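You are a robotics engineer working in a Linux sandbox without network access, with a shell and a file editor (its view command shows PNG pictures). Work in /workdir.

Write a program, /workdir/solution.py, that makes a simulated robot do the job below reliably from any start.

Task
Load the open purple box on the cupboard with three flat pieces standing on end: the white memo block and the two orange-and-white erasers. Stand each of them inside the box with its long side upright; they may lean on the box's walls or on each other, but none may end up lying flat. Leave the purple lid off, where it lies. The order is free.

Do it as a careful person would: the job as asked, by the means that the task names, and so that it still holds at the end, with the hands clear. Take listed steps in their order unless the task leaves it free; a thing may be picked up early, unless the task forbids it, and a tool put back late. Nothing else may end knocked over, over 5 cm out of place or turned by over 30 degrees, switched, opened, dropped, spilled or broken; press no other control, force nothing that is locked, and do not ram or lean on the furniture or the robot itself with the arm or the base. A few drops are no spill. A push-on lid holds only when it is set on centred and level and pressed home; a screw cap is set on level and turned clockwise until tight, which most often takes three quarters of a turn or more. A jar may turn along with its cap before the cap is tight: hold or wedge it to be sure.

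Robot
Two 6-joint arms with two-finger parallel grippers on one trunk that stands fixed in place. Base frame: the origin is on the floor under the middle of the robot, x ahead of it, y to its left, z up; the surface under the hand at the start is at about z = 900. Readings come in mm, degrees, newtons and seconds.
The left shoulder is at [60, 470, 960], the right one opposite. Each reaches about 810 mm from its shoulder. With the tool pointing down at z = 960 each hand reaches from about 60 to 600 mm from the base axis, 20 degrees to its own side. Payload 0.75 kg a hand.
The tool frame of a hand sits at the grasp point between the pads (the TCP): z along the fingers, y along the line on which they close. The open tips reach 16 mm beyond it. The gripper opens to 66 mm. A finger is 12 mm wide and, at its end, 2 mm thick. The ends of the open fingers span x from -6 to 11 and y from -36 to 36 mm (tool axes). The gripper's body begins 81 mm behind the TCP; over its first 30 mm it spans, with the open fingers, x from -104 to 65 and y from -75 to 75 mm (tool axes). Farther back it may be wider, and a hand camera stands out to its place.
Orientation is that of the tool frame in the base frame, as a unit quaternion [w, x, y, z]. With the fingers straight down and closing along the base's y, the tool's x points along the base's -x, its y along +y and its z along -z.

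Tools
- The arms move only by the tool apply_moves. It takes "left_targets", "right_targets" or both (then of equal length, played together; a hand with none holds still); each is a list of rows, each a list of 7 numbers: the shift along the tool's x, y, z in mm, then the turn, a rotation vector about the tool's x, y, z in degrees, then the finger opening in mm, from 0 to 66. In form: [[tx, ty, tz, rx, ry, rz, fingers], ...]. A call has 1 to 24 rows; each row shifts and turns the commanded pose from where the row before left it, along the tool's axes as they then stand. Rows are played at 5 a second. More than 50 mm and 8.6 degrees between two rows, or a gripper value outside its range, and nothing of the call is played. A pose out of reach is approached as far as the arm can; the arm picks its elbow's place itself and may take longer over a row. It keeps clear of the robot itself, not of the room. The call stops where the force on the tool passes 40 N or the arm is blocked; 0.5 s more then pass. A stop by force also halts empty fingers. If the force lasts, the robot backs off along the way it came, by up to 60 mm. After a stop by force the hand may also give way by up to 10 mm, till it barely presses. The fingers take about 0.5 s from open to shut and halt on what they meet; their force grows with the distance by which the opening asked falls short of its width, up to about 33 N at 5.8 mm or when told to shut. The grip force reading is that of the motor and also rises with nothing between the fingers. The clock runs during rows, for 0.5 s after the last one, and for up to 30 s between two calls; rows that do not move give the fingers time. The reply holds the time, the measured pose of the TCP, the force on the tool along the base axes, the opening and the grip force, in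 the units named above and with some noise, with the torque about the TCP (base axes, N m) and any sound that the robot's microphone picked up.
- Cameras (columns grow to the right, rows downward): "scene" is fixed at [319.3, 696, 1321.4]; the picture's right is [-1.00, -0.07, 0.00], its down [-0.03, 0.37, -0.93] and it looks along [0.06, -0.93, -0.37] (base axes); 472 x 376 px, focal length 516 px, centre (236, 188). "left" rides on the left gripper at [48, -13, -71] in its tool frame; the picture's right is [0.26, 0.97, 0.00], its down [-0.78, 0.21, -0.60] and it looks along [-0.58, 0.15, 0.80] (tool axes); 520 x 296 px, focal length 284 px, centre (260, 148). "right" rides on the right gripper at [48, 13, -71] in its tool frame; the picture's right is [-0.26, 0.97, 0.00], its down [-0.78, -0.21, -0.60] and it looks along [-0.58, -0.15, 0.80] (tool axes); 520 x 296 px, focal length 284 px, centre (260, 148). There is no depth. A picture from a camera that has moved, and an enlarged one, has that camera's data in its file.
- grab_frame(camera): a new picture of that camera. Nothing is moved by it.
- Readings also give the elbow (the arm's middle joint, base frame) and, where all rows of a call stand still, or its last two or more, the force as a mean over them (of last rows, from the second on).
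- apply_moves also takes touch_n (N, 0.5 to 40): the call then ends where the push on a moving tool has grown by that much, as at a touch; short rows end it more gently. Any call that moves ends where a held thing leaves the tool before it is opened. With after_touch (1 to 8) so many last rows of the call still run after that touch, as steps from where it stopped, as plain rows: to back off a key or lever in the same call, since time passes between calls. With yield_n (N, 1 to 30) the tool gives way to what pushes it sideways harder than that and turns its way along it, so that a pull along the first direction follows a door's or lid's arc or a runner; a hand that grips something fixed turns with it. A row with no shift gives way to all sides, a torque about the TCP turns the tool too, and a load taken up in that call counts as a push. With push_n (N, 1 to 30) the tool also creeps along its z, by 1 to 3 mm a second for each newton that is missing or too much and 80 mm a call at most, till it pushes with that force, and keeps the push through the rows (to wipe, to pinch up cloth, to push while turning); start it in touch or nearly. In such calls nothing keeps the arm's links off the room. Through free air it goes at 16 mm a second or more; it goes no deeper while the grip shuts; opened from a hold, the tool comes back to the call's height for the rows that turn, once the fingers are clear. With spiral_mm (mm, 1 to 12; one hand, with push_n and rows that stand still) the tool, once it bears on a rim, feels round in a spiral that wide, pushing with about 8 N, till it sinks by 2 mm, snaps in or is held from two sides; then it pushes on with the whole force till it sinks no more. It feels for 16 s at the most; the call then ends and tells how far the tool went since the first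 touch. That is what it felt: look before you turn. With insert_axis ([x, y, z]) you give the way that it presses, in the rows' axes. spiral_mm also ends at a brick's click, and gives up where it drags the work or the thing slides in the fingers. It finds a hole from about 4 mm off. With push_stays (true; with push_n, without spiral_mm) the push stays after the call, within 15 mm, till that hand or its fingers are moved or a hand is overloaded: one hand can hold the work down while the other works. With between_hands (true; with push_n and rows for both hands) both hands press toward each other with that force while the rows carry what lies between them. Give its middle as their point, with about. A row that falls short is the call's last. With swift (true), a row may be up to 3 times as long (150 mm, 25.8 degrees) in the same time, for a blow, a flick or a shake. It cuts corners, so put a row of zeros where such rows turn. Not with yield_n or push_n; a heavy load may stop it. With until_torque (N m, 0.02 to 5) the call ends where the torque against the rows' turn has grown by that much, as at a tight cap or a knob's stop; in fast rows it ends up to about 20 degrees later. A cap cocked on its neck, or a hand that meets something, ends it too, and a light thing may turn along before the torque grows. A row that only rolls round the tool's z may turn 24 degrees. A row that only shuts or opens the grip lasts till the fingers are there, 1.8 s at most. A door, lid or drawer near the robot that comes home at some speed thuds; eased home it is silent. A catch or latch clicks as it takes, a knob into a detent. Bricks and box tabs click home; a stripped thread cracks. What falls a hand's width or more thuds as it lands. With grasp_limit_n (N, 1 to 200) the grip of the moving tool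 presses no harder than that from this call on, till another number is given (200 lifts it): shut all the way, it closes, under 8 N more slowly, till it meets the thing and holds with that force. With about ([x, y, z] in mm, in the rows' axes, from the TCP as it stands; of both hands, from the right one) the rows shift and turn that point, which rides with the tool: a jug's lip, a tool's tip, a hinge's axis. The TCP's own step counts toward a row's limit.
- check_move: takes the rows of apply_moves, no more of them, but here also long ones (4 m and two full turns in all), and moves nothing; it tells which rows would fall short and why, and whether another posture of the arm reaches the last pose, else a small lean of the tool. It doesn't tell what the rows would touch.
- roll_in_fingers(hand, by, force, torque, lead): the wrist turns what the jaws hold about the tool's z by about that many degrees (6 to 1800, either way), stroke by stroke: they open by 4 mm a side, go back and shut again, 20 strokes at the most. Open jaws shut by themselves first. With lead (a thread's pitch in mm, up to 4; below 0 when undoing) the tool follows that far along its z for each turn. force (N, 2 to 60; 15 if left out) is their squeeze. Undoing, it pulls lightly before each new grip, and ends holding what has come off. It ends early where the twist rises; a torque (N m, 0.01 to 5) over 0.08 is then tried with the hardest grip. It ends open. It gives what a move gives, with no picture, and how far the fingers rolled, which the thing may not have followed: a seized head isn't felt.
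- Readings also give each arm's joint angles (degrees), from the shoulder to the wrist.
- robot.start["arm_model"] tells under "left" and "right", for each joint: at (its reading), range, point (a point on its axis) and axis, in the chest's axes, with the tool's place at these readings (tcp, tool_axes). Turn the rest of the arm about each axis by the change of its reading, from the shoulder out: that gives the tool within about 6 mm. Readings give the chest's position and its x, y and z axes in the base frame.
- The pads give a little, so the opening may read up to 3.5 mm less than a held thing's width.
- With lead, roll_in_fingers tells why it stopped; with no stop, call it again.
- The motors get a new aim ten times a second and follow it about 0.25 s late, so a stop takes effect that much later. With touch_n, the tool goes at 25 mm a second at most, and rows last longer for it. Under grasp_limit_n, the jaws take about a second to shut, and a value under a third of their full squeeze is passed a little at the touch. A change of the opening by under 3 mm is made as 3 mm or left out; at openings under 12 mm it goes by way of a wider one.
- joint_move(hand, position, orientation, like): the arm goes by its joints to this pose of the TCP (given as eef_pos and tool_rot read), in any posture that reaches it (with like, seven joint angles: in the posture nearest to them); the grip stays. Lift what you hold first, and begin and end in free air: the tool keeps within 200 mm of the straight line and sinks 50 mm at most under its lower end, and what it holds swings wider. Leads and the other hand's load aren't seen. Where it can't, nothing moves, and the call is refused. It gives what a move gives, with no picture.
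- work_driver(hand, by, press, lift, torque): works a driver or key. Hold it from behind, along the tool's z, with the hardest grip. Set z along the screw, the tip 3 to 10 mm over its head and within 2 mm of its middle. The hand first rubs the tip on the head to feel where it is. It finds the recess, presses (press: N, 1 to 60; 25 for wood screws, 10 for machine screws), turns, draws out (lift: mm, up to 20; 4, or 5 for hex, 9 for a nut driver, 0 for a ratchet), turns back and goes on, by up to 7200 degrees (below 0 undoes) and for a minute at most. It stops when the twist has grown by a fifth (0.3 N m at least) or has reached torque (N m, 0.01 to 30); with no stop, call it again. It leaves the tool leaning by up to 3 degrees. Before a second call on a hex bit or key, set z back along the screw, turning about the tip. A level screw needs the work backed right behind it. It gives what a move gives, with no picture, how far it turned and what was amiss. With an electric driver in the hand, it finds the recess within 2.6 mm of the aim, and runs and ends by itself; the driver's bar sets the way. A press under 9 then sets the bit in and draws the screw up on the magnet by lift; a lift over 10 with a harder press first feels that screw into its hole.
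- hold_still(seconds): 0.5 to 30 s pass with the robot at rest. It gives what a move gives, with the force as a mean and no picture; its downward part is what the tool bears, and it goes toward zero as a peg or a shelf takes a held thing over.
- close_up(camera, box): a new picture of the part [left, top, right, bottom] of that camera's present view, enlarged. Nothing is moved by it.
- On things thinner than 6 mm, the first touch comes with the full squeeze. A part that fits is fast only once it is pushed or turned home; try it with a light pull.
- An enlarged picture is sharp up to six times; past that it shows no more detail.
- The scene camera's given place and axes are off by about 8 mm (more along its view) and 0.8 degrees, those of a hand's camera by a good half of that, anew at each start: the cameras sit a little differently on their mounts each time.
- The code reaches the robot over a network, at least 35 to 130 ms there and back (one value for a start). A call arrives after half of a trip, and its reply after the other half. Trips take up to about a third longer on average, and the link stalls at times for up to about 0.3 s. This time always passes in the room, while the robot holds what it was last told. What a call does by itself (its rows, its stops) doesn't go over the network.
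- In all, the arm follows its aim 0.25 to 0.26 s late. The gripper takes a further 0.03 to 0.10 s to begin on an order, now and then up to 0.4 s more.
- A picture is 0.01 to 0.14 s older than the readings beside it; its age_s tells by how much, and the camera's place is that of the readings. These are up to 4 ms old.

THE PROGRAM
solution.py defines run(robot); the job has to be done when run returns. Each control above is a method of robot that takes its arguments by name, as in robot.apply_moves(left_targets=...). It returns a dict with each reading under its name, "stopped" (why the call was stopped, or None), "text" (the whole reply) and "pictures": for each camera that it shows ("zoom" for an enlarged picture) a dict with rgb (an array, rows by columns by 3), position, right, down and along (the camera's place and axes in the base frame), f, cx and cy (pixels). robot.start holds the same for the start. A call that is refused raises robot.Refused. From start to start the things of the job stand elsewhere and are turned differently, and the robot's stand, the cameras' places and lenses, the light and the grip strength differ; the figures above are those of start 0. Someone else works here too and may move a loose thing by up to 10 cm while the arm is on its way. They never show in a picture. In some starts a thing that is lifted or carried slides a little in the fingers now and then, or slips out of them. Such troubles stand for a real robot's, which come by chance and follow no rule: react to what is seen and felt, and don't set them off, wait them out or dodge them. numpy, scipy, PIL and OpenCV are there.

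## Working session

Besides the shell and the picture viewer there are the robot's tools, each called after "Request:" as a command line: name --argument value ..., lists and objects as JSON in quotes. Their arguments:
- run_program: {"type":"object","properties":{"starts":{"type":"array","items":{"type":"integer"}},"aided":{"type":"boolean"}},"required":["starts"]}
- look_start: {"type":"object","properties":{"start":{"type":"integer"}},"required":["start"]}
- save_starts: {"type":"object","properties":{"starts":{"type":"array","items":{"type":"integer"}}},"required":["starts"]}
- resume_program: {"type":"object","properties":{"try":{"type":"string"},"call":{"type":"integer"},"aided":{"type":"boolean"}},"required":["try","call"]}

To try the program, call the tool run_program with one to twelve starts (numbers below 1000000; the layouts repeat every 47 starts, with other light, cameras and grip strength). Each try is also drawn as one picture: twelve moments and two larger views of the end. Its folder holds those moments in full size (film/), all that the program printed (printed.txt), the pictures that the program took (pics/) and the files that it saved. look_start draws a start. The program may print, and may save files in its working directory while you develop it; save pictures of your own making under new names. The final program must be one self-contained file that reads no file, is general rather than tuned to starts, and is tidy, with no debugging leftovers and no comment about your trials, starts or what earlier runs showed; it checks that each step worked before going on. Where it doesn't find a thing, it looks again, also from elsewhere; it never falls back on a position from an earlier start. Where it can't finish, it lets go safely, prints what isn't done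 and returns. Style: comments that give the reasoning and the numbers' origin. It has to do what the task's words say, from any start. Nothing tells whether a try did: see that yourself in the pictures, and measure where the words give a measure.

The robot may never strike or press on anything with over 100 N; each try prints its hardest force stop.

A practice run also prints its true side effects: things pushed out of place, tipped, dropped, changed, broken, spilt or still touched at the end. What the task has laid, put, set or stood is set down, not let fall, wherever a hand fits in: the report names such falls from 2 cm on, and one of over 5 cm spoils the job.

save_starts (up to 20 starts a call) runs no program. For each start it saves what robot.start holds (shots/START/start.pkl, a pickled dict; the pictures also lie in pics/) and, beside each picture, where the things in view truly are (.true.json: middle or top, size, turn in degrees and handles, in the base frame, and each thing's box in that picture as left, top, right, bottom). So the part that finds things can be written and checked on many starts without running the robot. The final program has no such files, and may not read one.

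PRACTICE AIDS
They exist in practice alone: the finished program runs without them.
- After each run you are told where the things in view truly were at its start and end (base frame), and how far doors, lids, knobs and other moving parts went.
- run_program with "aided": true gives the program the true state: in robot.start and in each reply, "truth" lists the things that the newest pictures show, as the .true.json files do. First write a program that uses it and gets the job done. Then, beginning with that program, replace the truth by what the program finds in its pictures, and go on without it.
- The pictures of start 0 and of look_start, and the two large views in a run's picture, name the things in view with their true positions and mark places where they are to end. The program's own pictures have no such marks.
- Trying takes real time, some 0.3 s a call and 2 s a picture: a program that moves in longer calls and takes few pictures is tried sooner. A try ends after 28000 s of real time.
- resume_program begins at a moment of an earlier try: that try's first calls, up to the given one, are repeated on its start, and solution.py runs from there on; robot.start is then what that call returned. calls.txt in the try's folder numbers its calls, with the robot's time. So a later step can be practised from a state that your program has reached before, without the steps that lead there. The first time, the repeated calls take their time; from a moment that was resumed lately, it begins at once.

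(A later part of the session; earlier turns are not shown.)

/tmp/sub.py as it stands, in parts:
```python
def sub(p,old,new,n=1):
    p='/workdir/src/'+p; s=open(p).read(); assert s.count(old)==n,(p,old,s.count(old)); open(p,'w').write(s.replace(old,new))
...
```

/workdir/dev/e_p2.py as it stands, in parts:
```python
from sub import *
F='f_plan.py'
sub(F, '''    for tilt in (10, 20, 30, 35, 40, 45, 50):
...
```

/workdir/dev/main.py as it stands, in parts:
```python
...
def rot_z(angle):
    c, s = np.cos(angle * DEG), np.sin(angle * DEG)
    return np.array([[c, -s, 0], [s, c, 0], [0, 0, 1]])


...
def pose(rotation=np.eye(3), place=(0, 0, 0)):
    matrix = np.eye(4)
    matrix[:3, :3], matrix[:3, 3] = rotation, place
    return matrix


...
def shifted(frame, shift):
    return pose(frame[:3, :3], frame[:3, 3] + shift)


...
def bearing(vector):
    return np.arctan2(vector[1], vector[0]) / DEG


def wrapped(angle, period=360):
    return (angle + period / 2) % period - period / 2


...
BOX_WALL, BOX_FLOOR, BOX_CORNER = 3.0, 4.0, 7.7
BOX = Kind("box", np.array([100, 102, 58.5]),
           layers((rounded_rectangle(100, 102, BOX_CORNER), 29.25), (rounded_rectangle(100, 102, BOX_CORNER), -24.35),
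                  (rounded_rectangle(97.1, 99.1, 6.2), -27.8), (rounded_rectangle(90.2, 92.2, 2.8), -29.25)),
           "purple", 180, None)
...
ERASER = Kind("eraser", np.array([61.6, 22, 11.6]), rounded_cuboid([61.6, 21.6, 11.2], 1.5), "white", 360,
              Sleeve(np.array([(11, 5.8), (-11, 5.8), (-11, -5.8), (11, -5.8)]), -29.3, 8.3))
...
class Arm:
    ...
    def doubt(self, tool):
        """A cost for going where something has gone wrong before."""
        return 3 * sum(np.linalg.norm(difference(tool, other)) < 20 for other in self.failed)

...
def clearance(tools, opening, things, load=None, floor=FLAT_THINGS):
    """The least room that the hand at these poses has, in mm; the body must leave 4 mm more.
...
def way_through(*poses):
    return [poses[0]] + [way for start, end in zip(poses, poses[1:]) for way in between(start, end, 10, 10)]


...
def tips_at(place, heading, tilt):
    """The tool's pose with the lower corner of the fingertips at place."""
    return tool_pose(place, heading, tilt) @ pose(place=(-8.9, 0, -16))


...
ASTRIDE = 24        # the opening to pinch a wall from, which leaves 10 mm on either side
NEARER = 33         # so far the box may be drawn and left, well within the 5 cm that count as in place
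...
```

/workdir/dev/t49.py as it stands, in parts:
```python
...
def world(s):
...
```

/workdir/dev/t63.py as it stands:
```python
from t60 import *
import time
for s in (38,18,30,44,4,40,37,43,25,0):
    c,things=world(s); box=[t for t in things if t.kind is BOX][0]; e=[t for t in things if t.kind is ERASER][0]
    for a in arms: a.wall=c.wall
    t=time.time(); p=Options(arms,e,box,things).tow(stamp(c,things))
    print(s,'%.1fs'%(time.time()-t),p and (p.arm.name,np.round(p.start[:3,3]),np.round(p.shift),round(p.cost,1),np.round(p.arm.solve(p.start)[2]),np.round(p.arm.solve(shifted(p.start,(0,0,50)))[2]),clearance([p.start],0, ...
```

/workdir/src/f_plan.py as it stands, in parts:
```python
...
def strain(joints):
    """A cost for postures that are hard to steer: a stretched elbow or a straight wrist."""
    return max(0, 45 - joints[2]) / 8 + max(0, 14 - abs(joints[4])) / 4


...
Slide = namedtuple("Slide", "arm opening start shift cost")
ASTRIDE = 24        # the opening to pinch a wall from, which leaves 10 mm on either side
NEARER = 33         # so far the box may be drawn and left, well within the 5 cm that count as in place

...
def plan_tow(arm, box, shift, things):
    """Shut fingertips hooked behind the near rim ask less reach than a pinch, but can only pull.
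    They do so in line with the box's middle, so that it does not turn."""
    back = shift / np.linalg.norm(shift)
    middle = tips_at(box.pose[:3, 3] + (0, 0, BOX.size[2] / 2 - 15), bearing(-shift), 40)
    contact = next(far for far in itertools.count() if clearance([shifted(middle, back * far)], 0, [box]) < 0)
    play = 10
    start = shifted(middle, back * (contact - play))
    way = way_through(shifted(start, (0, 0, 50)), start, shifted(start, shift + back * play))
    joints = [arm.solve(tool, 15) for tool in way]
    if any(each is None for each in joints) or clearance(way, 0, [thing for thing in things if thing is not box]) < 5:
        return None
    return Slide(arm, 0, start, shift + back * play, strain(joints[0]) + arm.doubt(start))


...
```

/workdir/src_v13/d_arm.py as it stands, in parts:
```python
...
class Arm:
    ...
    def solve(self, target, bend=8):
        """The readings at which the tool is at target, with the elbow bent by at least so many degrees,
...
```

```bash
cd /workdir/dev && cat > t64.py <<'E'
from t60 import *
for s in (38,18,30):
    c,things=world(s); box=[t for t in things if t.kind is BOX][0]; e=[t for t in things if t.kind is ERASER][0]
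    for a in arms: a.wall=c.wall
    arm = min(arms, key=lambda arm: np.linalg.norm(box.pose[:3, 3] - arm.shoulder))
    shift = rot_z(bearing(arm.shoulder - box.pose[:3, 3]))[:, 0] * NEARER
    back = shift / np.linalg.norm(shift)
    for tilt in (20,25,30,35,40):
        middle = tips_at(box.pose[:3, 3] + (0, 0, BOX.size[2] / 2 - 15), bearing(-shift), tilt)
        contact = next(far for far in itertools.count() if clearance([shifted(middle, back * far)], 0, [box]) < 0)
        play = 10
        start = shifted(middle, back * (contact - play))
        way = way_through(shifted(start, (0, 0, 50)), start, shifted(start, shift + back * play))
        joints = [arm.solve(tool, 15) for tool in way]
        print(s,tilt,contact,[None if j is None else round(j[2]) for j in joints], [(t.kind.name,round(clearance(way, 0, [t]),1)) for t in things])
E
python3 t64.py; sed -n 1,140p ../src/d_arm.py
```

```text
38 20 48 [None, None, None, None, None, None, None, None, None, None, None, None] [('memo block', np.float64(80.7)), ('eraser', np.float64(80.7)), ('eraser', np.float64(80.7)), ('box', np.float64(-1.5))]
38 25 43 [None, None, None, None, None, None, None, None, None, None, None, None] [('memo block', np.float64(73.7)), ('eraser', np.float64(73.7)), ('eraser', np.float64(73.7)), ('box', np.float64(-1.5))]
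38 30 42 [None, None, None, None, None, None, None, None, None, None, None, 31] [('memo block', np.float64(66.3)), ('eraser', np.float64(66.3)), ('eraser', np.float64(66.3)), ('box', np.float64(-1.5))]
38 35 37 [None, None, None, None, None, None, None, None, None, 28, 36, 43] [('memo block', np.float64(58.6)), ('eraser', np.float64(58.6)), ('eraser', np.float64(58.6)), ('box', np.float64(-1.5))]
38 40 36 [None, None, None, None, None, None, None, 28, 37, 43, 48, 53] [('memo block', np.float64(50.7)), ('eraser', np.float64(50.7)), ('eraser', np.float64(50.7)), ('box', np.float64(-1.5))]
18 20 42 [None, None, None, None, None, None, None, None, None, None, None, None] [('memo block', np.float64(80.7)), ('eraser', np.float64(80.7)), ('eraser', np.float64(80.7)), ('box', np.float64(-1.5))]
18 25 38 [None, None, None, None, None, None, None, None, None, None, None, None] [('memo block', np.float64(73.7)), ('eraser', np.float64(73.7)), ('eraser', np.float64(73.7)), ('box', np.float64(-1.5))]
18 30 37 [None, None, None, None, None, None, None, None, None, None, None, 28] [('memo block', np.float64(66.3)), ('eraser', np.float64(66.3)), ('eraser', np.float64(66.3)), ('box', np.float64(-1.5))]
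18 35 32 [None, None, None, None, None, None, None, None, None, None, 34, 41] [('memo block', np.float64(58.6)), ('eraser', np.float64(58.6)), ('eraser', np.float64(58.6)), ('box', np.float64(-1.4))]
18 40 31 [None, None, None, None, None, None, None, None, 34, 41, 47, 52] [('memo block', np.float64(50.7)), ('eraser', np.float64(50.7)), ('eraser', np.float64(50.7)), ('box', np.float64(-1.3))]
30 20 40 [None, None, None, None, None, None, None, None, None, None, None, None] [('memo block', np.float64(78.0)), ('eraser', np.float64(80.7)), ('eraser', np.float64(80.7)), ('box', np.float64(-1.4))]
30 25 36 [None, None, None, None, None, None, None, None, None, None, None, None] [('memo block', np.float64(70.9)), ('eraser', np.float64(73.7)), ('eraser', np.float64(73.7)), ('box', np.float64(-1.5))]
30 30 35 [None, None, None, None, None, None, None, None, None, None, None, None] [('memo block', np.float64(63.4)), ('eraser', np.float64(66.3)), ('eraser', np.float64(66.3)), ('box', np.float64(-1.5))]
30 35 31 [None, None, None, None, None, None, None, None, None, None, 33, 40] [('memo block', np.float64(55.8)), ('eraser', np.float64(58.6)), ('eraser', np.float64(58.6)), ('box', np.float64(-1.5))]
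30 40 30 [None, None, None, None, None, None, None, None, 34, 41, 46, 51] [('memo block', np.float64(47.9)), ('eraser', np.float64(50.7)), ('eraser', np.float64(50.7)), ('box', np.float64(-1.4))]
# ---------------------------------------------------------------------------------------- arm

# Links and joint ranges from robot.start["arm_model"].  The joints are waist, shoulder, elbow,
# forearm roll, wrist pitch and wrist roll, with the signs made alike for both arms.
UPPER_ARM, FOREARM, HAND = np.array([59.55, 0, 300]), 300.0, 200.0
LOWEST = np.array([-175, -104, 2, -175, 5, -175])      # the wrist is kept bent one way, so it never flips
HIGHEST = np.array([175, 70, 178, 175, 126, 175])
STRAIGHT = np.arctan2(UPPER_ARM[0], UPPER_ARM[2]) / DEG       # the elbow's angle at full stretch
STRETCHED = 55                                                # under this, friction can read as over 30 N
WIDE = 66.0                                                   # the fingers' full opening


def friction_lag(reach):
    """Measured less commanded angle of each joint after it has risen, and after it has fallen, as
    measured on these arms; the shoulder's grows with the wrist's level distance from it."""
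    return (np.array([-.16, .002 * reach - .7, -.05, -.25, -.2, -.4]),
            np.array([.16, .0045 * reach + .25, .85, .25, .4, .15]))


def between(start, end, step, angle):
    """Poses along the straight way from start (left out) to end."""
    change = difference(end, start)
    count = int(max(np.linalg.norm(change[:3]) / step, np.linalg.norm(change[3:]) / angle)) + 1
    return [nudged(start, change * (i + 1) / count) for i in range(count)]


class Arm:
    """One arm with its camera.  Poses going in and out are true ones, as far as calibrated."""

    def __init__(self, robot, name):
        self.robot, self.name = robot, name
        self.side = 1 if name == "left" else -1
        self.signs = np.array([-self.side, 1, 1, -self.side, 1, -self.side])
        self.shoulder = np.add(robot.start["chest position"], robot.start["arm_model"][name]["point"][1])
        # What calibration finds: joint offsets, the shoulder's shift, the tool's shift and turn.
        self.errors = np.zeros(15)
        self.lag_errors = np.zeros((2, 6))
        self.read(robot.start)
        self.assume(self.joints)
        self.opening = WIDE
        self.reported_mount = inverse(self.chain(self.joints)[0]) @ camera_frame(robot.start["pictures"][name])
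        self.mount = self.reported_mount
        self.calibrated, self.wall = False, NO_WALL
        self.failed = []          # poses at which the handling went wrong

    # kinematics

    def chain(self, joints):
        """The tool's pose, and how it changes with each joint (6 x 6), for an ideal arm."""
        waist = rot_z(joints[0])
        upper = waist @ rot_y(joints[1])
        fore = upper @ rot_y(joints[2])
        rolled = fore @ rot_z(joints[3])
        hand = rolled @ rot_y(joints[4]) @ rot_z(joints[5])
        elbow = self.shoulder + upper @ UPPER_ARM
        wrist = elbow + fore[:, 2] * FOREARM
        tip = wrist + hand[:, 2] * HAND
        axes = np.array([waist[:, 2], waist[:, 1], waist[:, 1], fore[:, 2], rolled[:, 1], hand[:, 2]])
        pivots = np.array([self.shoulder, self.shoulder, elbow, wrist, wrist, wrist])
        return pose(hand, tip), np.c_[np.cross(axes, tip - pivots) * DEG, axes].T

    def tool(self, joints=None):
        """The true pose of the tool at these readings, or now."""
        ideal = self.chain((self.joints if joints is None else joints) + self.errors[:6])[0]
        return shifted(ideal, self.errors[6:9]) @ nudged(np.eye(4), self.errors[9:])

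    def off_wall(self, tool):
        """How far hand and wrist are short of the wall; the wrist's housing is some 40 mm in radius."""
        towards = self.wall.direction @ tool[:3]
        return self.wall.distance - towards[3] - max((BODY @ towards[:3]).max(), 40 - HAND * towards[2])

    def solve(self, target, bend=8):
        """The readings at which the tool is at target, with the elbow bent by at least so many degrees,
        half as many mm left to the wall and the other joints off their stops; None if there are none."""
        ideal = shifted(target @ inverse(nudged(np.eye(4), self.errors[9:])), -self.errors[6:9])
        wrist = ideal[:3, 3] - HAND * ideal[:3, 2] - self.shoulder
        upper = np.linalg.norm(UPPER_ARM)
        cosine = (wrist @ wrist - upper ** 2 - FOREARM ** 2) / (2 * upper * FOREARM)
        if not -1 < cosine < np.cos(bend * DEG) or self.off_wall(target) < bend / 2:
            return None
        elbow = np.arccos(cosine)
        shoulder = (np.arctan2(np.hypot(*wrist[:2]), wrist[2])
                    - np.arctan2(FOREARM * np.sin(elbow), upper + FOREARM * cosine))
        hand = (rot_z(bearing(wrist)) @ rot_y((shoulder + elbow) / DEG)).T @ ideal[:3, :3]
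        joints = np.array([bearing(wrist), shoulder / DEG - STRAIGHT, elbow / DEG + STRAIGHT, bearing(hand[:, 2]),
                           np.arccos(np.clip(hand[2, 2], -1, 1)) / DEG, bearing(hand[2] * [-1, 1, 1])])
        joints = wrapped(joints - self.errors[:6])
        return joints if (joints > LOWEST + 2).all() and (joints < HIGHEST - 2).all() else None

    def inward(self, tool):
        """The level direction from the wrist to the shoulder."""
        return -rot_z(bearing(tool[:3, 3] - HAND * tool[:3, 2] - self.shoulder))[:, 0]

    def within_reach(self, target, bend=20):
        """Target, drawn towards the shoulder as far as it takes to reach it; or None."""
        poses = (shifted(target, self.inward(target) * distance) for distance in range(0, 200, 3))
        return next((near for near in poses if self.solve(near, bend) is not None), None)

    def doubt(self, tool):
        """A cost for going where something has gone wrong before."""
        return 3 * sum(np.linalg.norm(difference(tool, other)) < 20 for other in self.failed)

    def refined(self, joints, reported):
        """Joint readings come to .1 degree, a millimetre at the tool; its pose tells more."""
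        ideal, slope = self.chain(joints)
        weights = np.array([10, 10, 10, 8, 8, 8])
        slope, miss = slope * weights[:, None], difference(reported, ideal) * weights
        return joints + np.linalg.solve(slope.T @ slope + 100 * np.eye(6), slope.T @ miss)

    # moving

    def read(self, reply):
        w, x, y, z = reply[self.name + "_tool_rot"]
        reported = pose(Rotation.from_quat([x, y, z, w]).as_matrix(), reply[self.name + "_eef_pos"])
        self.joints = self.refined(np.delete(reply[self.name + "_joint angles"], 2) * self.signs, reported)
        self.width = reply[self.name + "_opening"]

    def assume(self, command):
        """Notes the joint angles that the robot is taken to be commanding; rows count from there."""
        self.command, self.aim = command, self.chain(command)[0]

    def take(self, reply):
        """Reads the reply to a move.  After a stop the robot commands a pose that it has measured."""
        self.read(reply)
        if reply["stopped"]:
            self.assume(self.joints)
            raise (Overload if "force" in reply["stopped"] else Trouble)(f"the {self.name} arm {reply['stopped']}")

    def expected_lag(self, joints):
        reach = (rot_y(joints[1]) @ (UPPER_ARM + rot_y(joints[2])[:, 2] * FOREARM))[0]
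        return np.array(friction_lag(reach)) + self.lag_errors

    def send(self, commands, **options):
        """Plays commanded joint angles as rows, split to stay under the limits of a row."""
        poses, rows = [self.chain(self.command)[0]], []
        for command in commands:
            poses += between(poses[-1], self.chain(command)[0], 45, 8)
        for target in poses[1:]:
            # Rows count to a tenth only, so what is rounded off is carried over to the next.
            step = inverse(self.aim) @ target
```

```bash
cd /workdir/dev && cat > t65.py <<'E'
from t60 import *
for s in (38,18,30,44,4):
    c,things=world(s); box=[t for t in things if t.kind is BOX][0]; e=[t for t in things if t.kind is ERASER][0]
    for a in arms: a.wall=c.wall
    arm = min(arms, key=lambda arm: np.linalg.norm(box.pose[:3, 3] - arm.shoulder))
    shift = rot_z(bearing(arm.shoulder - box.pose[:3, 3]))[:, 0] * NEARER
    out=[]
    for side, wall, tilt, along, deep in itertools.product(range(4), (-1, 1), (30, 40, 45,50,55,60),(0,-10,-20),(15,12)):
        heading = bearing(box.pose[:, 0]) + 90 * side
        rim = box.pose[:3, 3] + rot_z(heading) @ (along, wall * (BOX.size[1 - side % 2] - BOX_WALL) / 2, BOX.size[2] / 2)
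        start = tips_at(rim - (0, 0, deep), heading, tilt)
        for up in (50,30):
            way = [shifted(start, (0, 0, up)), start]
            joints = [arm.solve(shifted(tool, share * shift), 15) for tool in way for share in (0, 1)]
            room = clearance(way_through(*way), ASTRIDE, things) if all(each is not None for each in joints) else 0
            if room>5: out.append((round(max(map(strain,joints)),1),round(wrapped(heading)),wall,tilt,along,deep,up,round(room,1),[round(j[2]) for j in joints]))
    print(s,box.pose[:3,3]); 
    for o in sorted(out)[:8]: print('   ',o)
E
python3 t65.py
```

```text
38 [649.    13.   929.25]
18 [681.   -62.   929.25]
    (np.float64(0.7), 61, 1, 55, 0, 12, 30, np.float64(8.0), [39, 58, 44, 61])
    (np.float64(0.7), 61, 1, 55, 0, 15, 30, np.float64(5.6), [40, 58, 44, 62])
    (np.float64(1.2), 61, 1, 55, 0, 15, 50, np.float64(5.6), [35, 56, 44, 62])
    (np.float64(1.3), 61, 1, 50, -10, 12, 30, np.float64(7.3), [34, 55, 41, 59])
    (np.float64(1.3), 61, 1, 55, 0, 12, 50, np.float64(8.0), [35, 55, 44, 61])
    (np.float64(2.1), 61, 1, 50, -10, 12, 50, np.float64(7.3), [28, 52, 41, 59])
30 [663.    36.   929.25]
    (np.float64(0.3), -55, -1, 55, 0, 12, 30, np.float64(8.0), [42, 60, 47, 63])
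    (np.float64(0.3), -55, -1, 55, 0, 15, 30, np.float64(5.6), [43, 60, 47, 64])
    (np.float64(0.7), -55, -1, 55, 0, 15, 50, np.float64(5.6), [39, 58, 47, 64])
    (np.float64(0.8), -55, -1, 55, 0, 12, 50, np.float64(8.0), [38, 57, 47, 63])
    (np.float64(0.9), -55, -1, 50, -10, 12, 30, np.float64(7.3), [38, 57, 44, 61])
    (np.float64(1.5), -55, -1, 50, -10, 12, 50, np.float64(7.3), [33, 54, 44, 61])
    (np.float64(1.8), -55, -1, 50, 0, 15, 30, np.float64(9.5), [30, 53, 37, 57])
    (np.float64(2.0), -55, -1, 50, 0, 12, 30, np.float64(10.5), [29, 53, 37, 57])
44 [673.   -83.   929.25]
    (0.0, 62, 1, 50, -10, 12, 30, np.float64(7.7), [46, 62, 50, 66])
    (0.0, 62, 1, 50, -10, 15, 30, np.float64(5.2), [46, 63, 51, 66])
    (0.0, 62, 1, 55, 0, 12, 30, np.float64(8.5), [49, 65, 53, 68])
    (0.0, 62, 1, 55, 0, 12, 50, np.float64(8.5), [46, 62, 53, 68])
    (0.0, 62, 1, 55, 0, 15, 30, np.float64(6.3), [50, 65, 53, 68])
    (0.0, 62, 1, 55, 0, 15, 50, np.float64(6.3), [46, 63, 53, 68])
    (np.float64(0.3), 62, 1, 50, -10, 15, 50, np.float64(5.2), [42, 60, 51, 66])
    (np.float64(0.4), 62, 1, 45, -20, 12, 30, np.float64(5.7), [41, 59, 47, 63])
4 [639.     8.   929.25]
    (np.float64(0.4), -44, -1, 55, 0, 15, 30, np.float64(6.3), [42, 60, 46, 63])
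    (np.float64(0.5), -44, -1, 55, 0, 12, 30, np.float64(8.5), [41, 59, 46, 63])
    (np.float64(0.9), -44, -1, 50, -10, 15, 30, np.float64(5.2), [38, 57, 43, 61])
    (np.float64(0.9), -44, -1, 55, 0, 15, 50, np.float64(6.3), [38, 57, 46, 63])
    (np.float64(1.0), -44, -1, 50, -10, 12, 30, np.float64(7.7), [37, 56, 43, 60])
    (np.float64(1.0), -44, -1, 55, 0, 12, 50, np.float64(8.5), [37, 57, 46, 63])
    (np.float64(1.6), -44, -1, 50, -10, 15, 50, np.float64(5.2), [32, 54, 43, 61])
    (np.float64(1.6), -44, 1, 55, 0, 15, 30, np.float64(6.3), [32, 54, 38, 58])
```

```bash
cd /workdir/dev && cat > t64.py <<'E'
from t60 import *
for s in (38,18,30):
    c,things=world(s); box=[t for t in things if t.kind is BOX][0]; e=[t for t in things if t.kind is ERASER][0]
    for a in arms: a.wall=c.wall
    arm = min(arms, key=lambda arm: np.linalg.norm(box.pose[:3, 3] - arm.shoulder))
    shift = rot_z(bearing(arm.shoulder - box.pose[:3, 3]))[:, 0] * NEARER
    back = shift / np.linalg.norm(shift)
    for tilt,deep,play in itertools.product((45,50,55),(12,15),(0,6,10)):
        middle = tips_at(box.pose[:3, 3] + (0, 0, BOX.size[2] / 2 - deep), bearing(-shift), tilt)
        contact = next(far for far in itertools.count() if clearance([shifted(middle, back * far)], 0, [box]) < 0)
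        start = shifted(middle, back * (contact - play))
        way = way_through(shifted(start, (0, 0, 30)), start, shifted(start, shift + back * play))
        joints = [arm.solve(tool, 5) for tool in way]
        print(s,tilt,deep,play,contact,[None if j is None else round(j[2]) for j in joints], round(min(clearance(way, 0, [t]) for t in things if t is not box)))
E
python3 t64.py; sed -n 140,275p ../src/d_arm.py; grep -n "def finger" -A22 ../src/b_shapes.py
```

```text
38 45 12 0 39 [40, 42, 43, 44, 46, 50, 55, 59, 62] 46
38 45 12 6 39 [35, 37, 39, 40, 42, 48, 53, 58, 62] 46
38 45 12 10 39 [31, 34, 36, 37, 39, 45, 50, 54, 58, 62] 46
38 45 15 0 30 [33, 35, 37, 39, 40, 46, 50, 55, 59] 43
38 45 15 6 30 [27, 29, 32, 34, 35, 43, 49, 54, 59] 43
38 45 15 10 30 [20, 24, 27, 29, 32, 39, 45, 50, 55, 59] 43
38 50 12 0 34 [48, 49, 50, 51, 52, 56, 60, 64, 67] 37
38 50 12 6 34 [44, 46, 47, 48, 49, 54, 59, 63, 67] 37
38 50 12 10 34 [42, 43, 44, 46, 47, 52, 56, 60, 64, 67] 37
38 50 15 0 25 [43, 44, 45, 47, 48, 52, 56, 60, 64] 34
38 50 15 6 25 [39, 40, 41, 43, 44, 50, 55, 60, 64] 34
38 50 15 10 25 [35, 37, 39, 40, 41, 47, 52, 56, 60, 64] 34
38 55 12 0 24 [51, 52, 53, 54, 55, 59, 63, 66, 69] 29
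38 55 12 6 24 [48, 49, 50, 51, 52, 57, 61, 65, 69] 29
38 55 12 10 24 [46, 47, 48, 49, 50, 54, 58, 62, 66, 69] 29
38 55 15 0 15 [47, 48, 49, 50, 51, 55, 59, 63, 66] 26
38 55 15 6 15 [43, 44, 45, 46, 47, 53, 57, 62, 66] 26
38 55 15 10 15 [40, 41, 43, 44, 45, 50, 54, 59, 62, 66] 26
18 45 12 0 34 [38, 40, 41, 43, 44, 49, 53, 57, 61] 46
18 45 12 6 34 [33, 35, 37, 38, 40, 46, 52, 57, 61] 46
18 45 12 10 34 [28, 31, 33, 35, 37, 43, 48, 53, 57, 61] 46
18 45 15 0 26 [32, 34, 36, 37, 39, 45, 50, 54, 58] 43
18 45 15 6 26 [24, 27, 30, 32, 34, 42, 48, 53, 58] 43
18 45 15 10 26 [None, 21, 25, 27, 30, 38, 44, 49, 54, 58] 43
18 50 12 0 29 [46, 48, 49, 50, 51, 55, 59, 63, 66] 37
18 50 12 6 29 [42, 44, 45, 46, 47, 53, 58, 62, 66] 37
18 50 12 10 29 [40, 41, 43, 44, 45, 50, 55, 59, 62, 66] 37
18 50 15 0 21 [42, 43, 44, 46, 47, 51, 56, 59, 63] 34
18 50 15 6 21 [37, 39, 40, 42, 43, 49, 54, 59, 63] 34
18 50 15 10 21 [34, 36, 37, 39, 40, 46, 51, 55, 59, 63] 34
18 55 12 0 20 [50, 51, 52, 53, 54, 58, 62, 65, 69] 29
18 55 12 6 20 [47, 48, 49, 50, 51, 56, 61, 65, 69] 29
18 55 12 10 20 [45, 46, 47, 48, 49, 53, 58, 62, 65, 69] 29
18 55 15 0 11 [46, 47, 48, 49, 50, 54, 58, 62, 65] 26
18 55 15 6 11 [42, 43, 44, 45, 46, 52, 57, 61, 65] 26
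18 55 15 10 11 [39, 40, 41, 43, 44, 49, 54, 58, 62, 65] 26
30 45 12 0 32 [36, 38, 40, 41, 43, 48, 52, 57, 60] 43
30 45 12 6 32 [31, 33, 35, 37, 38, 45, 51, 56, 60] 43
30 45 12 10 32 [26, 29, 31, 33, 35, 42, 47, 52, 56, 60] 43
30 45 15 0 25 [31, 33, 35, 37, 38, 44, 49, 54, 58] 40
30 45 15 6 25 [23, 26, 29, 31, 33, 41, 47, 53, 58] 40
30 45 15 10 25 [None, 19, 23, 26, 29, 37, 43, 49, 53, 58] 40
30 50 12 0 27 [45, 47, 48, 49, 50, 54, 58, 62, 65] 35
30 50 12 6 27 [41, 43, 44, 45, 46, 52, 57, 61, 65] 35
30 50 12 10 27 [38, 40, 41, 43, 44, 49, 54, 58, 62, 65] 35
30 50 15 0 20 [41, 43, 44, 45, 46, 51, 55, 59, 63] 33
30 50 15 6 20 [37, 38, 40, 41, 42, 48, 54, 58, 63] 33
30 50 15 10 20 [33, 35, 37, 38, 39, 45, 50, 55, 59, 63] 33
30 55 12 0 19 [50, 51, 52, 53, 54, 58, 62, 65, 68] 29
30 55 12 6 19 [47, 48, 49, 50, 51, 56, 60, 64, 68] 29
30 55 12 10 19 [44, 45, 46, 47, 48, 53, 57, 61, 65, 68] 29
30 55 15 0 11 [46, 47, 48, 49, 50, 54, 58, 62, 65] 26
30 55 15 6 11 [42, 43, 44, 45, 46, 52, 57, 61, 65] 26
30 55 15 10 11 [39, 40, 42, 43, 44, 49, 54, 58, 62, 65] 26
            step = inverse(self.aim) @ target
            row = np.r_[step[:3, 3], turn_vector(step[:3, :3])].round(1)
            self.aim = self.aim @ pose(turn(row[3:]), row[:3])
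            rows.append([*row.tolist(), self.opening])
        self.command = commands[-1]
        for first in range(0, len(rows), 24):
            self.take(self.robot.apply_moves(**{self.name + "_targets": rows[first:first + 24]}, **options))

    def lead(self, path, free=False):
        """Takes the joints through path, each command leading by the joint's friction lag, and returns
        the last of these.  If the hand ends free of any touch, what it is left short of improves them."""
        lag, last, commands = self.joints - self.command, self.joints, []
        runs = np.zeros(6)        # how far each joint has gone since it last turned back
        for joints in path:
            change = np.where(np.abs(joints - last) > .02, joints - last, 0)
            ahead = np.select([change > 0, change < 0], self.expected_lag(joints), lag)
            if not commands:
                commands.append(last - lag - .8 * (ahead - lag))     # take up the slack first
            commands.append(joints - ahead)
            runs = np.where(change * runs < 0, change, runs + change)
            lag, last = ahead, joints
        self.send(commands)
        if free:
            # A Kalman step.  The robot's own aim scatters from move to move by .35 mm and .12
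            # degrees, which is a degree at a stretched elbow; a lag is known to .35 degrees.
            driven = np.flatnonzero(np.abs(runs) > .25)
            scatter = (np.linalg.inv(self.chain(self.joints)[1]) * np.repeat([.35, .12], 3))[driven]
            gain = np.linalg.inv(np.eye(len(driven)) + scatter @ scatter.T / .35 ** 2)
            self.lag_errors[(runs[driven] < 0).astype(int), driven] += gain @ (self.joints - last)[driven]
            self.lag_errors = np.clip(self.lag_errors, -1, 1)
        return lag

    def lift(self, joints):
        """To a degree above both these joints and the present ones, at shoulder and elbow."""
        change = np.minimum(self.joints - joints, 0)[1:3] - 1
        return self.lead([joints + np.r_[0, change, 0, -change.sum(), 0]])

    def inch(self, path):
        """Goes on along path after a stop.  While the arm is stretched, shoulder and elbow first
        both rise and then both sink at each step, so that their friction reads as some 10 N only."""
        path = path[np.argmin(np.abs(path - self.joints).sum(1)):]
        # The arm has sagged since the robot took its new command; a lift shows where that lies.
        lag = self.lift(self.joints)
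        self.assume(self.joints - lag)
        for joints in path:
            if min(joints[2], self.joints[2]) < STRETCHED:
                self.lift(joints)
            self.lead([joints])
            if np.linalg.norm((self.tool() - self.tool(joints))[:3, 3]) > 25:
                raise Trouble(f"the {self.name} hand has met something")

    def follow(self, path, free=True):
        """Like lead.  But when a stretched elbow turns against the shoulder, their friction alone
        can read as the 40 N that stop a move, so such a stop is not taken for a collision at once."""
        for stops in itertools.count():
            try:
                return self.inch(path) if stops else self.lead(path, free)
            except Overload:
                if self.joints[2] > STRETCHED or stops == 3:
                    raise

    def move(self, target, step=15, free=True):
        """In a straight line, by step mm a row."""
        if target is None or self.solve(target, 3) is None:
            raise Trouble(f"a pose is out of the {self.name} arm's reach")
        path = [self.solve(way, 3) for way in between(self.tool(), target, step, step / 3)]
        path = [joints for joints in path if joints is not None]
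        if np.abs(np.diff([self.joints] + path, axis=0)).max() > 45:
            raise Trouble(f"the {self.name} arm would have to flip a joint on a straight way")
        self.follow(path, free)

    def settle(self, target, level, height):
        """Corrects until the readings put the tool within so many mm of target, level and in
        height; returns whether that came to less than three times as much."""
        for tries in itertools.count():
            left = np.linalg.norm((self.tool() - target)[:3, 3] / (level, level, height))
            if left < 1 + tries / 4 or tries == 5:
                return left < 3
            # The joints slide true only when all of them move, so each try takes a short run-up.
            self.move(shifted(target, 3 * self.inward(target) + (0, 0, 5)), 4)
            self.move(target, 4)

    def swing(self, joints):
        """By the joints, for long ways in free air."""
        count = int(np.abs(joints - self.joints).max() / 5) + 2
        self.follow(np.linspace(self.joints, joints, count)[1:])

    def jump(self, joints):
        """The robot's own joint move, which also brings its command and ours back into step."""
        rising, falling = self.expected_lag(joints)
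        command = joints - np.where(joints > self.joints, rising, falling)
        target = self.chain(command)[0]
        try:
            reply = self.robot.joint_move(
                hand=self.name, position=target[:3, 3].tolist(),
                orientation=np.roll(Rotation.from_matrix(target[:3, :3]).as_quat(), 1).tolist(),
                like=np.insert(command * self.signs, 2, 0).tolist())
            self.assume(command)
            self.take(reply)
            self.send([command])       # a still row lets the arm come to rest
        except (self.robot.Refused, Overload) as refusal:
            if isinstance(refusal, Overload) and self.joints[2] > STRETCHED:
                raise
            self.swing(joints)

    def rest(self):
        """Reads the arm afresh, once all has come to rest."""
        self.read(self.robot.hold_still(seconds=1))

    def grip(self, opening, **options):
        self.opening = float(opening)
        self.send([self.command] * 3, **options)

    # seeing

    def picture(self, whole=None, around=None):
        """A new picture; given the whole view and pixels in it, an enlarged one of these."""
        if whole is None:
            shot = self.robot.grab_frame(camera=self.name)["pictures"][self.name]
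        else:
            size = np.array(whole.hidden.shape[::-1])
            low, high = np.clip(around.min(0) - 6, 0, size), np.clip(around.max(0) + 6, 0, size)
            half = size / 2 * np.clip(((high - low) / size).max(), 1 / 6, 1)     # sharp up to six times
            middle = np.clip((low + high) / 2, half, size - half)
            box = np.r_[middle - half, middle + half].round(1).tolist()
            shot = self.robot.close_up(camera=self.name, box=box)["pictures"]["zoom"]
        picture = Picture(shot, None if whole is None else whole.cast)
        picture.joints = self.refined(self.joints, camera_frame(shot) @ inverse(self.reported_mount))
        picture.camera = self.tool(picture.joints) @ self.mount
        return picture

    def hide_fingers(self, picture):
        for side in (-1, 1):
            picture.hide(carry(inverse(self.mount), finger(side, self.width)))


70:def finger(side, opening):
71-    """Corner points of a finger in the tool frame, as the hand camera shows it: a wedge."""
72-    sections = [(16, (-1.05, 8.9), (0, 1.8)), (-30, (-17.2, 18.1), (4.3, 21.9)),
73-                (-50, (-24.2, 22.1), (6.2, 30.6))]
74-    return np.array([(x, side * (opening / 2 + y), z) for z, xs, ys in sections for x in xs for y in ys])
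75-
76-
```

```bash
cd /workdir && python3 - <<'E'
import sys
sys.path.insert(0,'/workdir/dev')
from sub import *
sub('f_plan.py','''    middle = tips_at(box.pose[:3, 3] + (0, 0, BOX.size[2] / 2 - 15), bearing(-shift), 40)
''','''    middle = tips_at(box.pose[:3, 3] + (0, 0, BOX.size[2] / 2 - 12), bearing(-shift), 50)
''')
sub('f_plan.py','''    play = 10
''','''    play = 8
''')
sub('f_plan.py','NEARER = 33 ','NEARER = 30 ')
sub('f_plan.py','''    return Slide(arm, 0, start, shift + back * play, strain(joints[0]) + arm.doubt(start))''','''    return Slide(arm, 0, start, shift + back * play, max(map(strain, joints)) / 2 + arm.doubt(start))''')
E
./build.sh && cd dev && python3 t63.py
```

```text
38 5.5s ('left', array([623.,  33., 964.]), array([-30.,  23.,   0.]), np.float64(0.4), np.float64(48.0), np.float64(39.0), np.float64(1.858843796237693))
18 3.6s ('right', array([658., -77., 964.]), array([-32., -21.,   0.]), np.float64(0.5), np.float64(46.0), np.float64(36.0), np.float64(1.858843796237693))
30 3.3s ('left', array([642.,  51., 964.]), array([-31.,  22.,   0.]), np.float64(0.6), np.float64(45.0), np.float64(35.0), np.float64(1.9205678386243952))
44 3.6s None
4 3.2s None
40 3.4s None
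37 3.6s None
43 2.2s None
25 3.7s None
0 2.4s None
```

```bash
cd /workdir && cp dev/wrapper.py solution.py && cat dev/wrapper.py | head -80
```

```text
import sys; sys.path.insert(0,'/workdir/dev')
from wrap import run
```

Request:
run_program --starts '[978,1260,1307,1240,1252,1354]' --aided true

```text
start 978: the program ran to its end; ended at 245 s after 204 calls; force stops 2, the hardest at 40 N; side effects: none; picture: runs/067_start978/film.png
truly, at the start (base frame, mm): memo block middle [619.0, 254.0, 907.0], turned -180.0 degrees; eraser middle [471.0, 178.0, 906.0], turned -170.0 degrees; eraser middle [443.0, -124.0, 906.0], turned 98.0 degrees; slotted lid middle [580.0, -140.0, 904.0], turned 0.0 degrees; slot box middle [649.0, 13.0, 929.0], turned -90.0 degrees; notebook middle [580.0, 430.0, 906.0], turned 90.0 degrees
truly, at the end (base frame, mm): memo block middle [619.0, 254.0, 907.0], turned -180.0 degrees; slot box top [629.0, 30.0, 904.0], turned -91.0 degrees; eraser middle [661.0, 33.0, 935.0], turned 5.0 degrees; eraser middle [505.0, -141.0, 906.0], turned 83.0 degrees; glue stick middle [380.0, 650.0, 948.0], turned 0.0 degrees; book middle [543.0, 576.0, 1017.0], turned -90.0 degrees; book middle [543.0, 613.0, 1017.0], turned -90.0 degrees; notebook middle [580.0, 430.0, 906.0], turned 90.0 degrees; book middle [543.0, 650.0, 1017.0], turned -90.0 degrees
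Trouble: the left arm stopped in row 1 (left hand): the force on the tool passed its limit at 40 N (the readings are from after the stop); the commanded pose is now the measured one.
One eraser has fallen in the box, where the fingers can't get at it.
Not done: not standing in the box: memo block, eraser, eraser.
done t 245.3 calls 204

start 1260: the program ran to its end; ended at 494 s after 455 calls; force stops 12, the hardest at 40 N; side effects: none; picture: runs/067_start1260/film.png
truly, at the start (base frame, mm): memo block middle [619.0, 254.0, 907.0], turned -180.0 degrees; eraser middle [471.0, 178.0, 906.0], turned -170.0 degrees; eraser middle [443.0, -124.0, 906.0], turned 98.0 degrees; slotted lid middle [580.0, -140.0, 904.0], turned 0.0 degrees; slot box middle [649.0, 13.0, 929.0], turned -90.0 degrees; notebook middle [580.0, 430.0, 906.0], turned 90.0 degrees
truly, at the end (base frame, mm): memo block middle [635.0, 23.0, 945.0], turned 69.0 degrees; slot box top [638.0, 25.0, 904.0], turned -91.0 degrees; eraser middle [672.0, 28.0, 935.0], turned -33.0 degrees; eraser middle [646.0, 0.0, 935.0], turned -33.0 degrees; glue stick middle [380.0, 650.0, 948.0], turned 0.0 degrees; book middle [543.0, 576.0, 1017.0], turned -90.0 degrees; book middle [543.0, 613.0, 1017.0], turned -90.0 degrees; notebook middle [580.0, 430.0, 906.0], turned 90.0 degrees; book middle [543.0, 650.0, 1017.0], turned -90.0 degrees
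Trouble: the box does not slide.
All three pieces were stood in the box.
done t 493.7 calls 455

start 1307: the program ran to its end; ended at 488 s after 410 calls; force stops 10, the hardest at 40 N; side effects: none; picture: runs/067_start1307/film.png
truly, at the start (base frame, mm): memo block middle [619.0, 254.0, 907.0], turned -180.0 degrees; eraser middle [471.0, 178.0, 906.0], turned -170.0 degrees; eraser middle [443.0, -124.0, 906.0], turned 98.0 degrees; glue stick middle [380.0, 650.0, 948.0], turned 0.0 degrees; book middle [543.0, 650.0, 1017.0], turned -90.0 degrees; book middle [543.0, 613.0, 1017.0], turned -90.0 degrees; book middle [543.0, 576.0, 1017.0], turned -90.0 degrees; slotted lid middle [580.0, -140.0, 904.0], turned 0.0 degrees; slot box middle [649.0, 13.0, 929.0], turned -90.0 degrees
truly, at the end (base frame, mm): memo block middle [622.0, 27.0, 945.0], turned 79.0 degrees; eraser middle [660.0, 35.0, 935.0], turned -43.0 degrees; eraser middle [636.0, 5.0, 935.0], turned -43.0 degrees; glue stick middle [380.0, 650.0, 948.0], turned 0.0 degrees; book middle [543.0, 576.0, 1017.0], turned -90.0 degrees; book middle [543.0, 613.0, 1017.0], turned -90.0 degrees; notebook middle [580.0, 430.0, 906.0], turned 90.0 degrees; book middle [543.0, 650.0, 1017.0], turned -90.0 degrees
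Trouble: the eraser is no longer where it was.
All three pieces were stood in the box.
done t 488.1 calls 410

start 1240: the program ran to its end; ended at 625 s after 541 calls; force stops 0; side effects: none; picture: runs/067_start1240/film.png
truly, at the start (base frame, mm): memo block middle [402.0, 85.0, 907.0], turned -93.0 degrees; slot box top [681.0, -62.0, 904.0], turned 61.0 degrees; eraser middle [513.0, 149.0, 906.0], turned -23.0 degrees; eraser middle [385.0, -143.0, 906.0], turned -149.0 degrees; slotted lid middle [580.0, -240.0, 904.0], turned 0.0 degrees; notebook middle [580.0, 330.0, 906.0], turned 90.0 degrees; slot box middle [681.0, -62.0, 929.0], turned 61.0 degrees
truly, at the end (base frame, mm): memo block middle [653.0, -83.0, 945.0], turned 151.0 degrees; slot box top [656.0, -79.0, 904.0], turned 61.0 degrees; eraser middle [655.0, -67.0, 935.0], turned 95.0 degrees; eraser middle [660.0, -45.0, 935.0], turned 95.0 degrees; glue stick middle [380.0, 550.0, 948.0], turned 0.0 degrees; book middle [543.0, 476.0, 1017.0], turned -90.0 degrees; book middle [543.0, 513.0, 1017.0], turned -90.0 degrees; book middle [543.0, 550.0, 1017.0], turned -90.0 degrees; notebook middle [580.0, 330.0, 906.0], turned 90.0 degrees; slotted lid middle [580.0, -240.0, 904.0], turned 0.0 degrees
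All three pieces were stood in the box. The last look did not show one eraser.
done t 624.7 calls 541

start 1252: the program ran to its end; ended at 571 s after 440 calls; force stops 0; side effects: none; picture: runs/067_start1252/film.png
truly, at the start (base frame, mm): memo block middle [514.0, 180.0, 907.0], turned 178.0 degrees; eraser middle [365.0, 149.0, 906.0], turned 139.0 degrees; eraser middle [372.0, 10.0, 906.0], turned 176.0 degrees; slotted lid middle [580.0, -190.0, 904.0], turned 0.0 degrees; notebook middle [580.0, 380.0, 906.0], turned 90.0 degrees; slot box middle [663.0, 36.0, 929.0], turned -55.0 degrees; book middle [543.0, 526.0, 1017.0], turned -90.0 degrees; glue stick middle [380.0, 600.0, 948.0], turned 0.0 degrees
truly, at the end (base frame, mm): memo block middle [653.0, 50.0, 945.0], turned 35.0 degrees; slot box top [664.0, 35.0, 904.0], turned -55.0 degrees; eraser middle [651.0, 24.0, 935.0], turned 117.0 degrees; eraser middle [686.0, 42.0, 935.0], turned 117.0 degrees; glue stick middle [380.0, 600.0, 948.0], turned 0.0 degrees; book middle [543.0, 526.0, 1017.0], turned -90.0 degrees; book middle [543.0, 563.0, 1017.0], turned -90.0 degrees; book middle [543.0, 600.0, 1017.0], turned -90.0 degrees; notebook middle [580.0, 380.0, 906.0], turned 90.0 degrees; slotted lid middle [580.0, -190.0, 904.0], turned 0.0 degrees
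Trouble: the box is not quite where it was.
Trouble: the eraser is no longer where it was.
Trouble: there is no way into the box with the eraser as it is held.
All three pieces were stood in the box.
done t 570.9 calls 440

start 1354: the simulator could not run this start; take another
```

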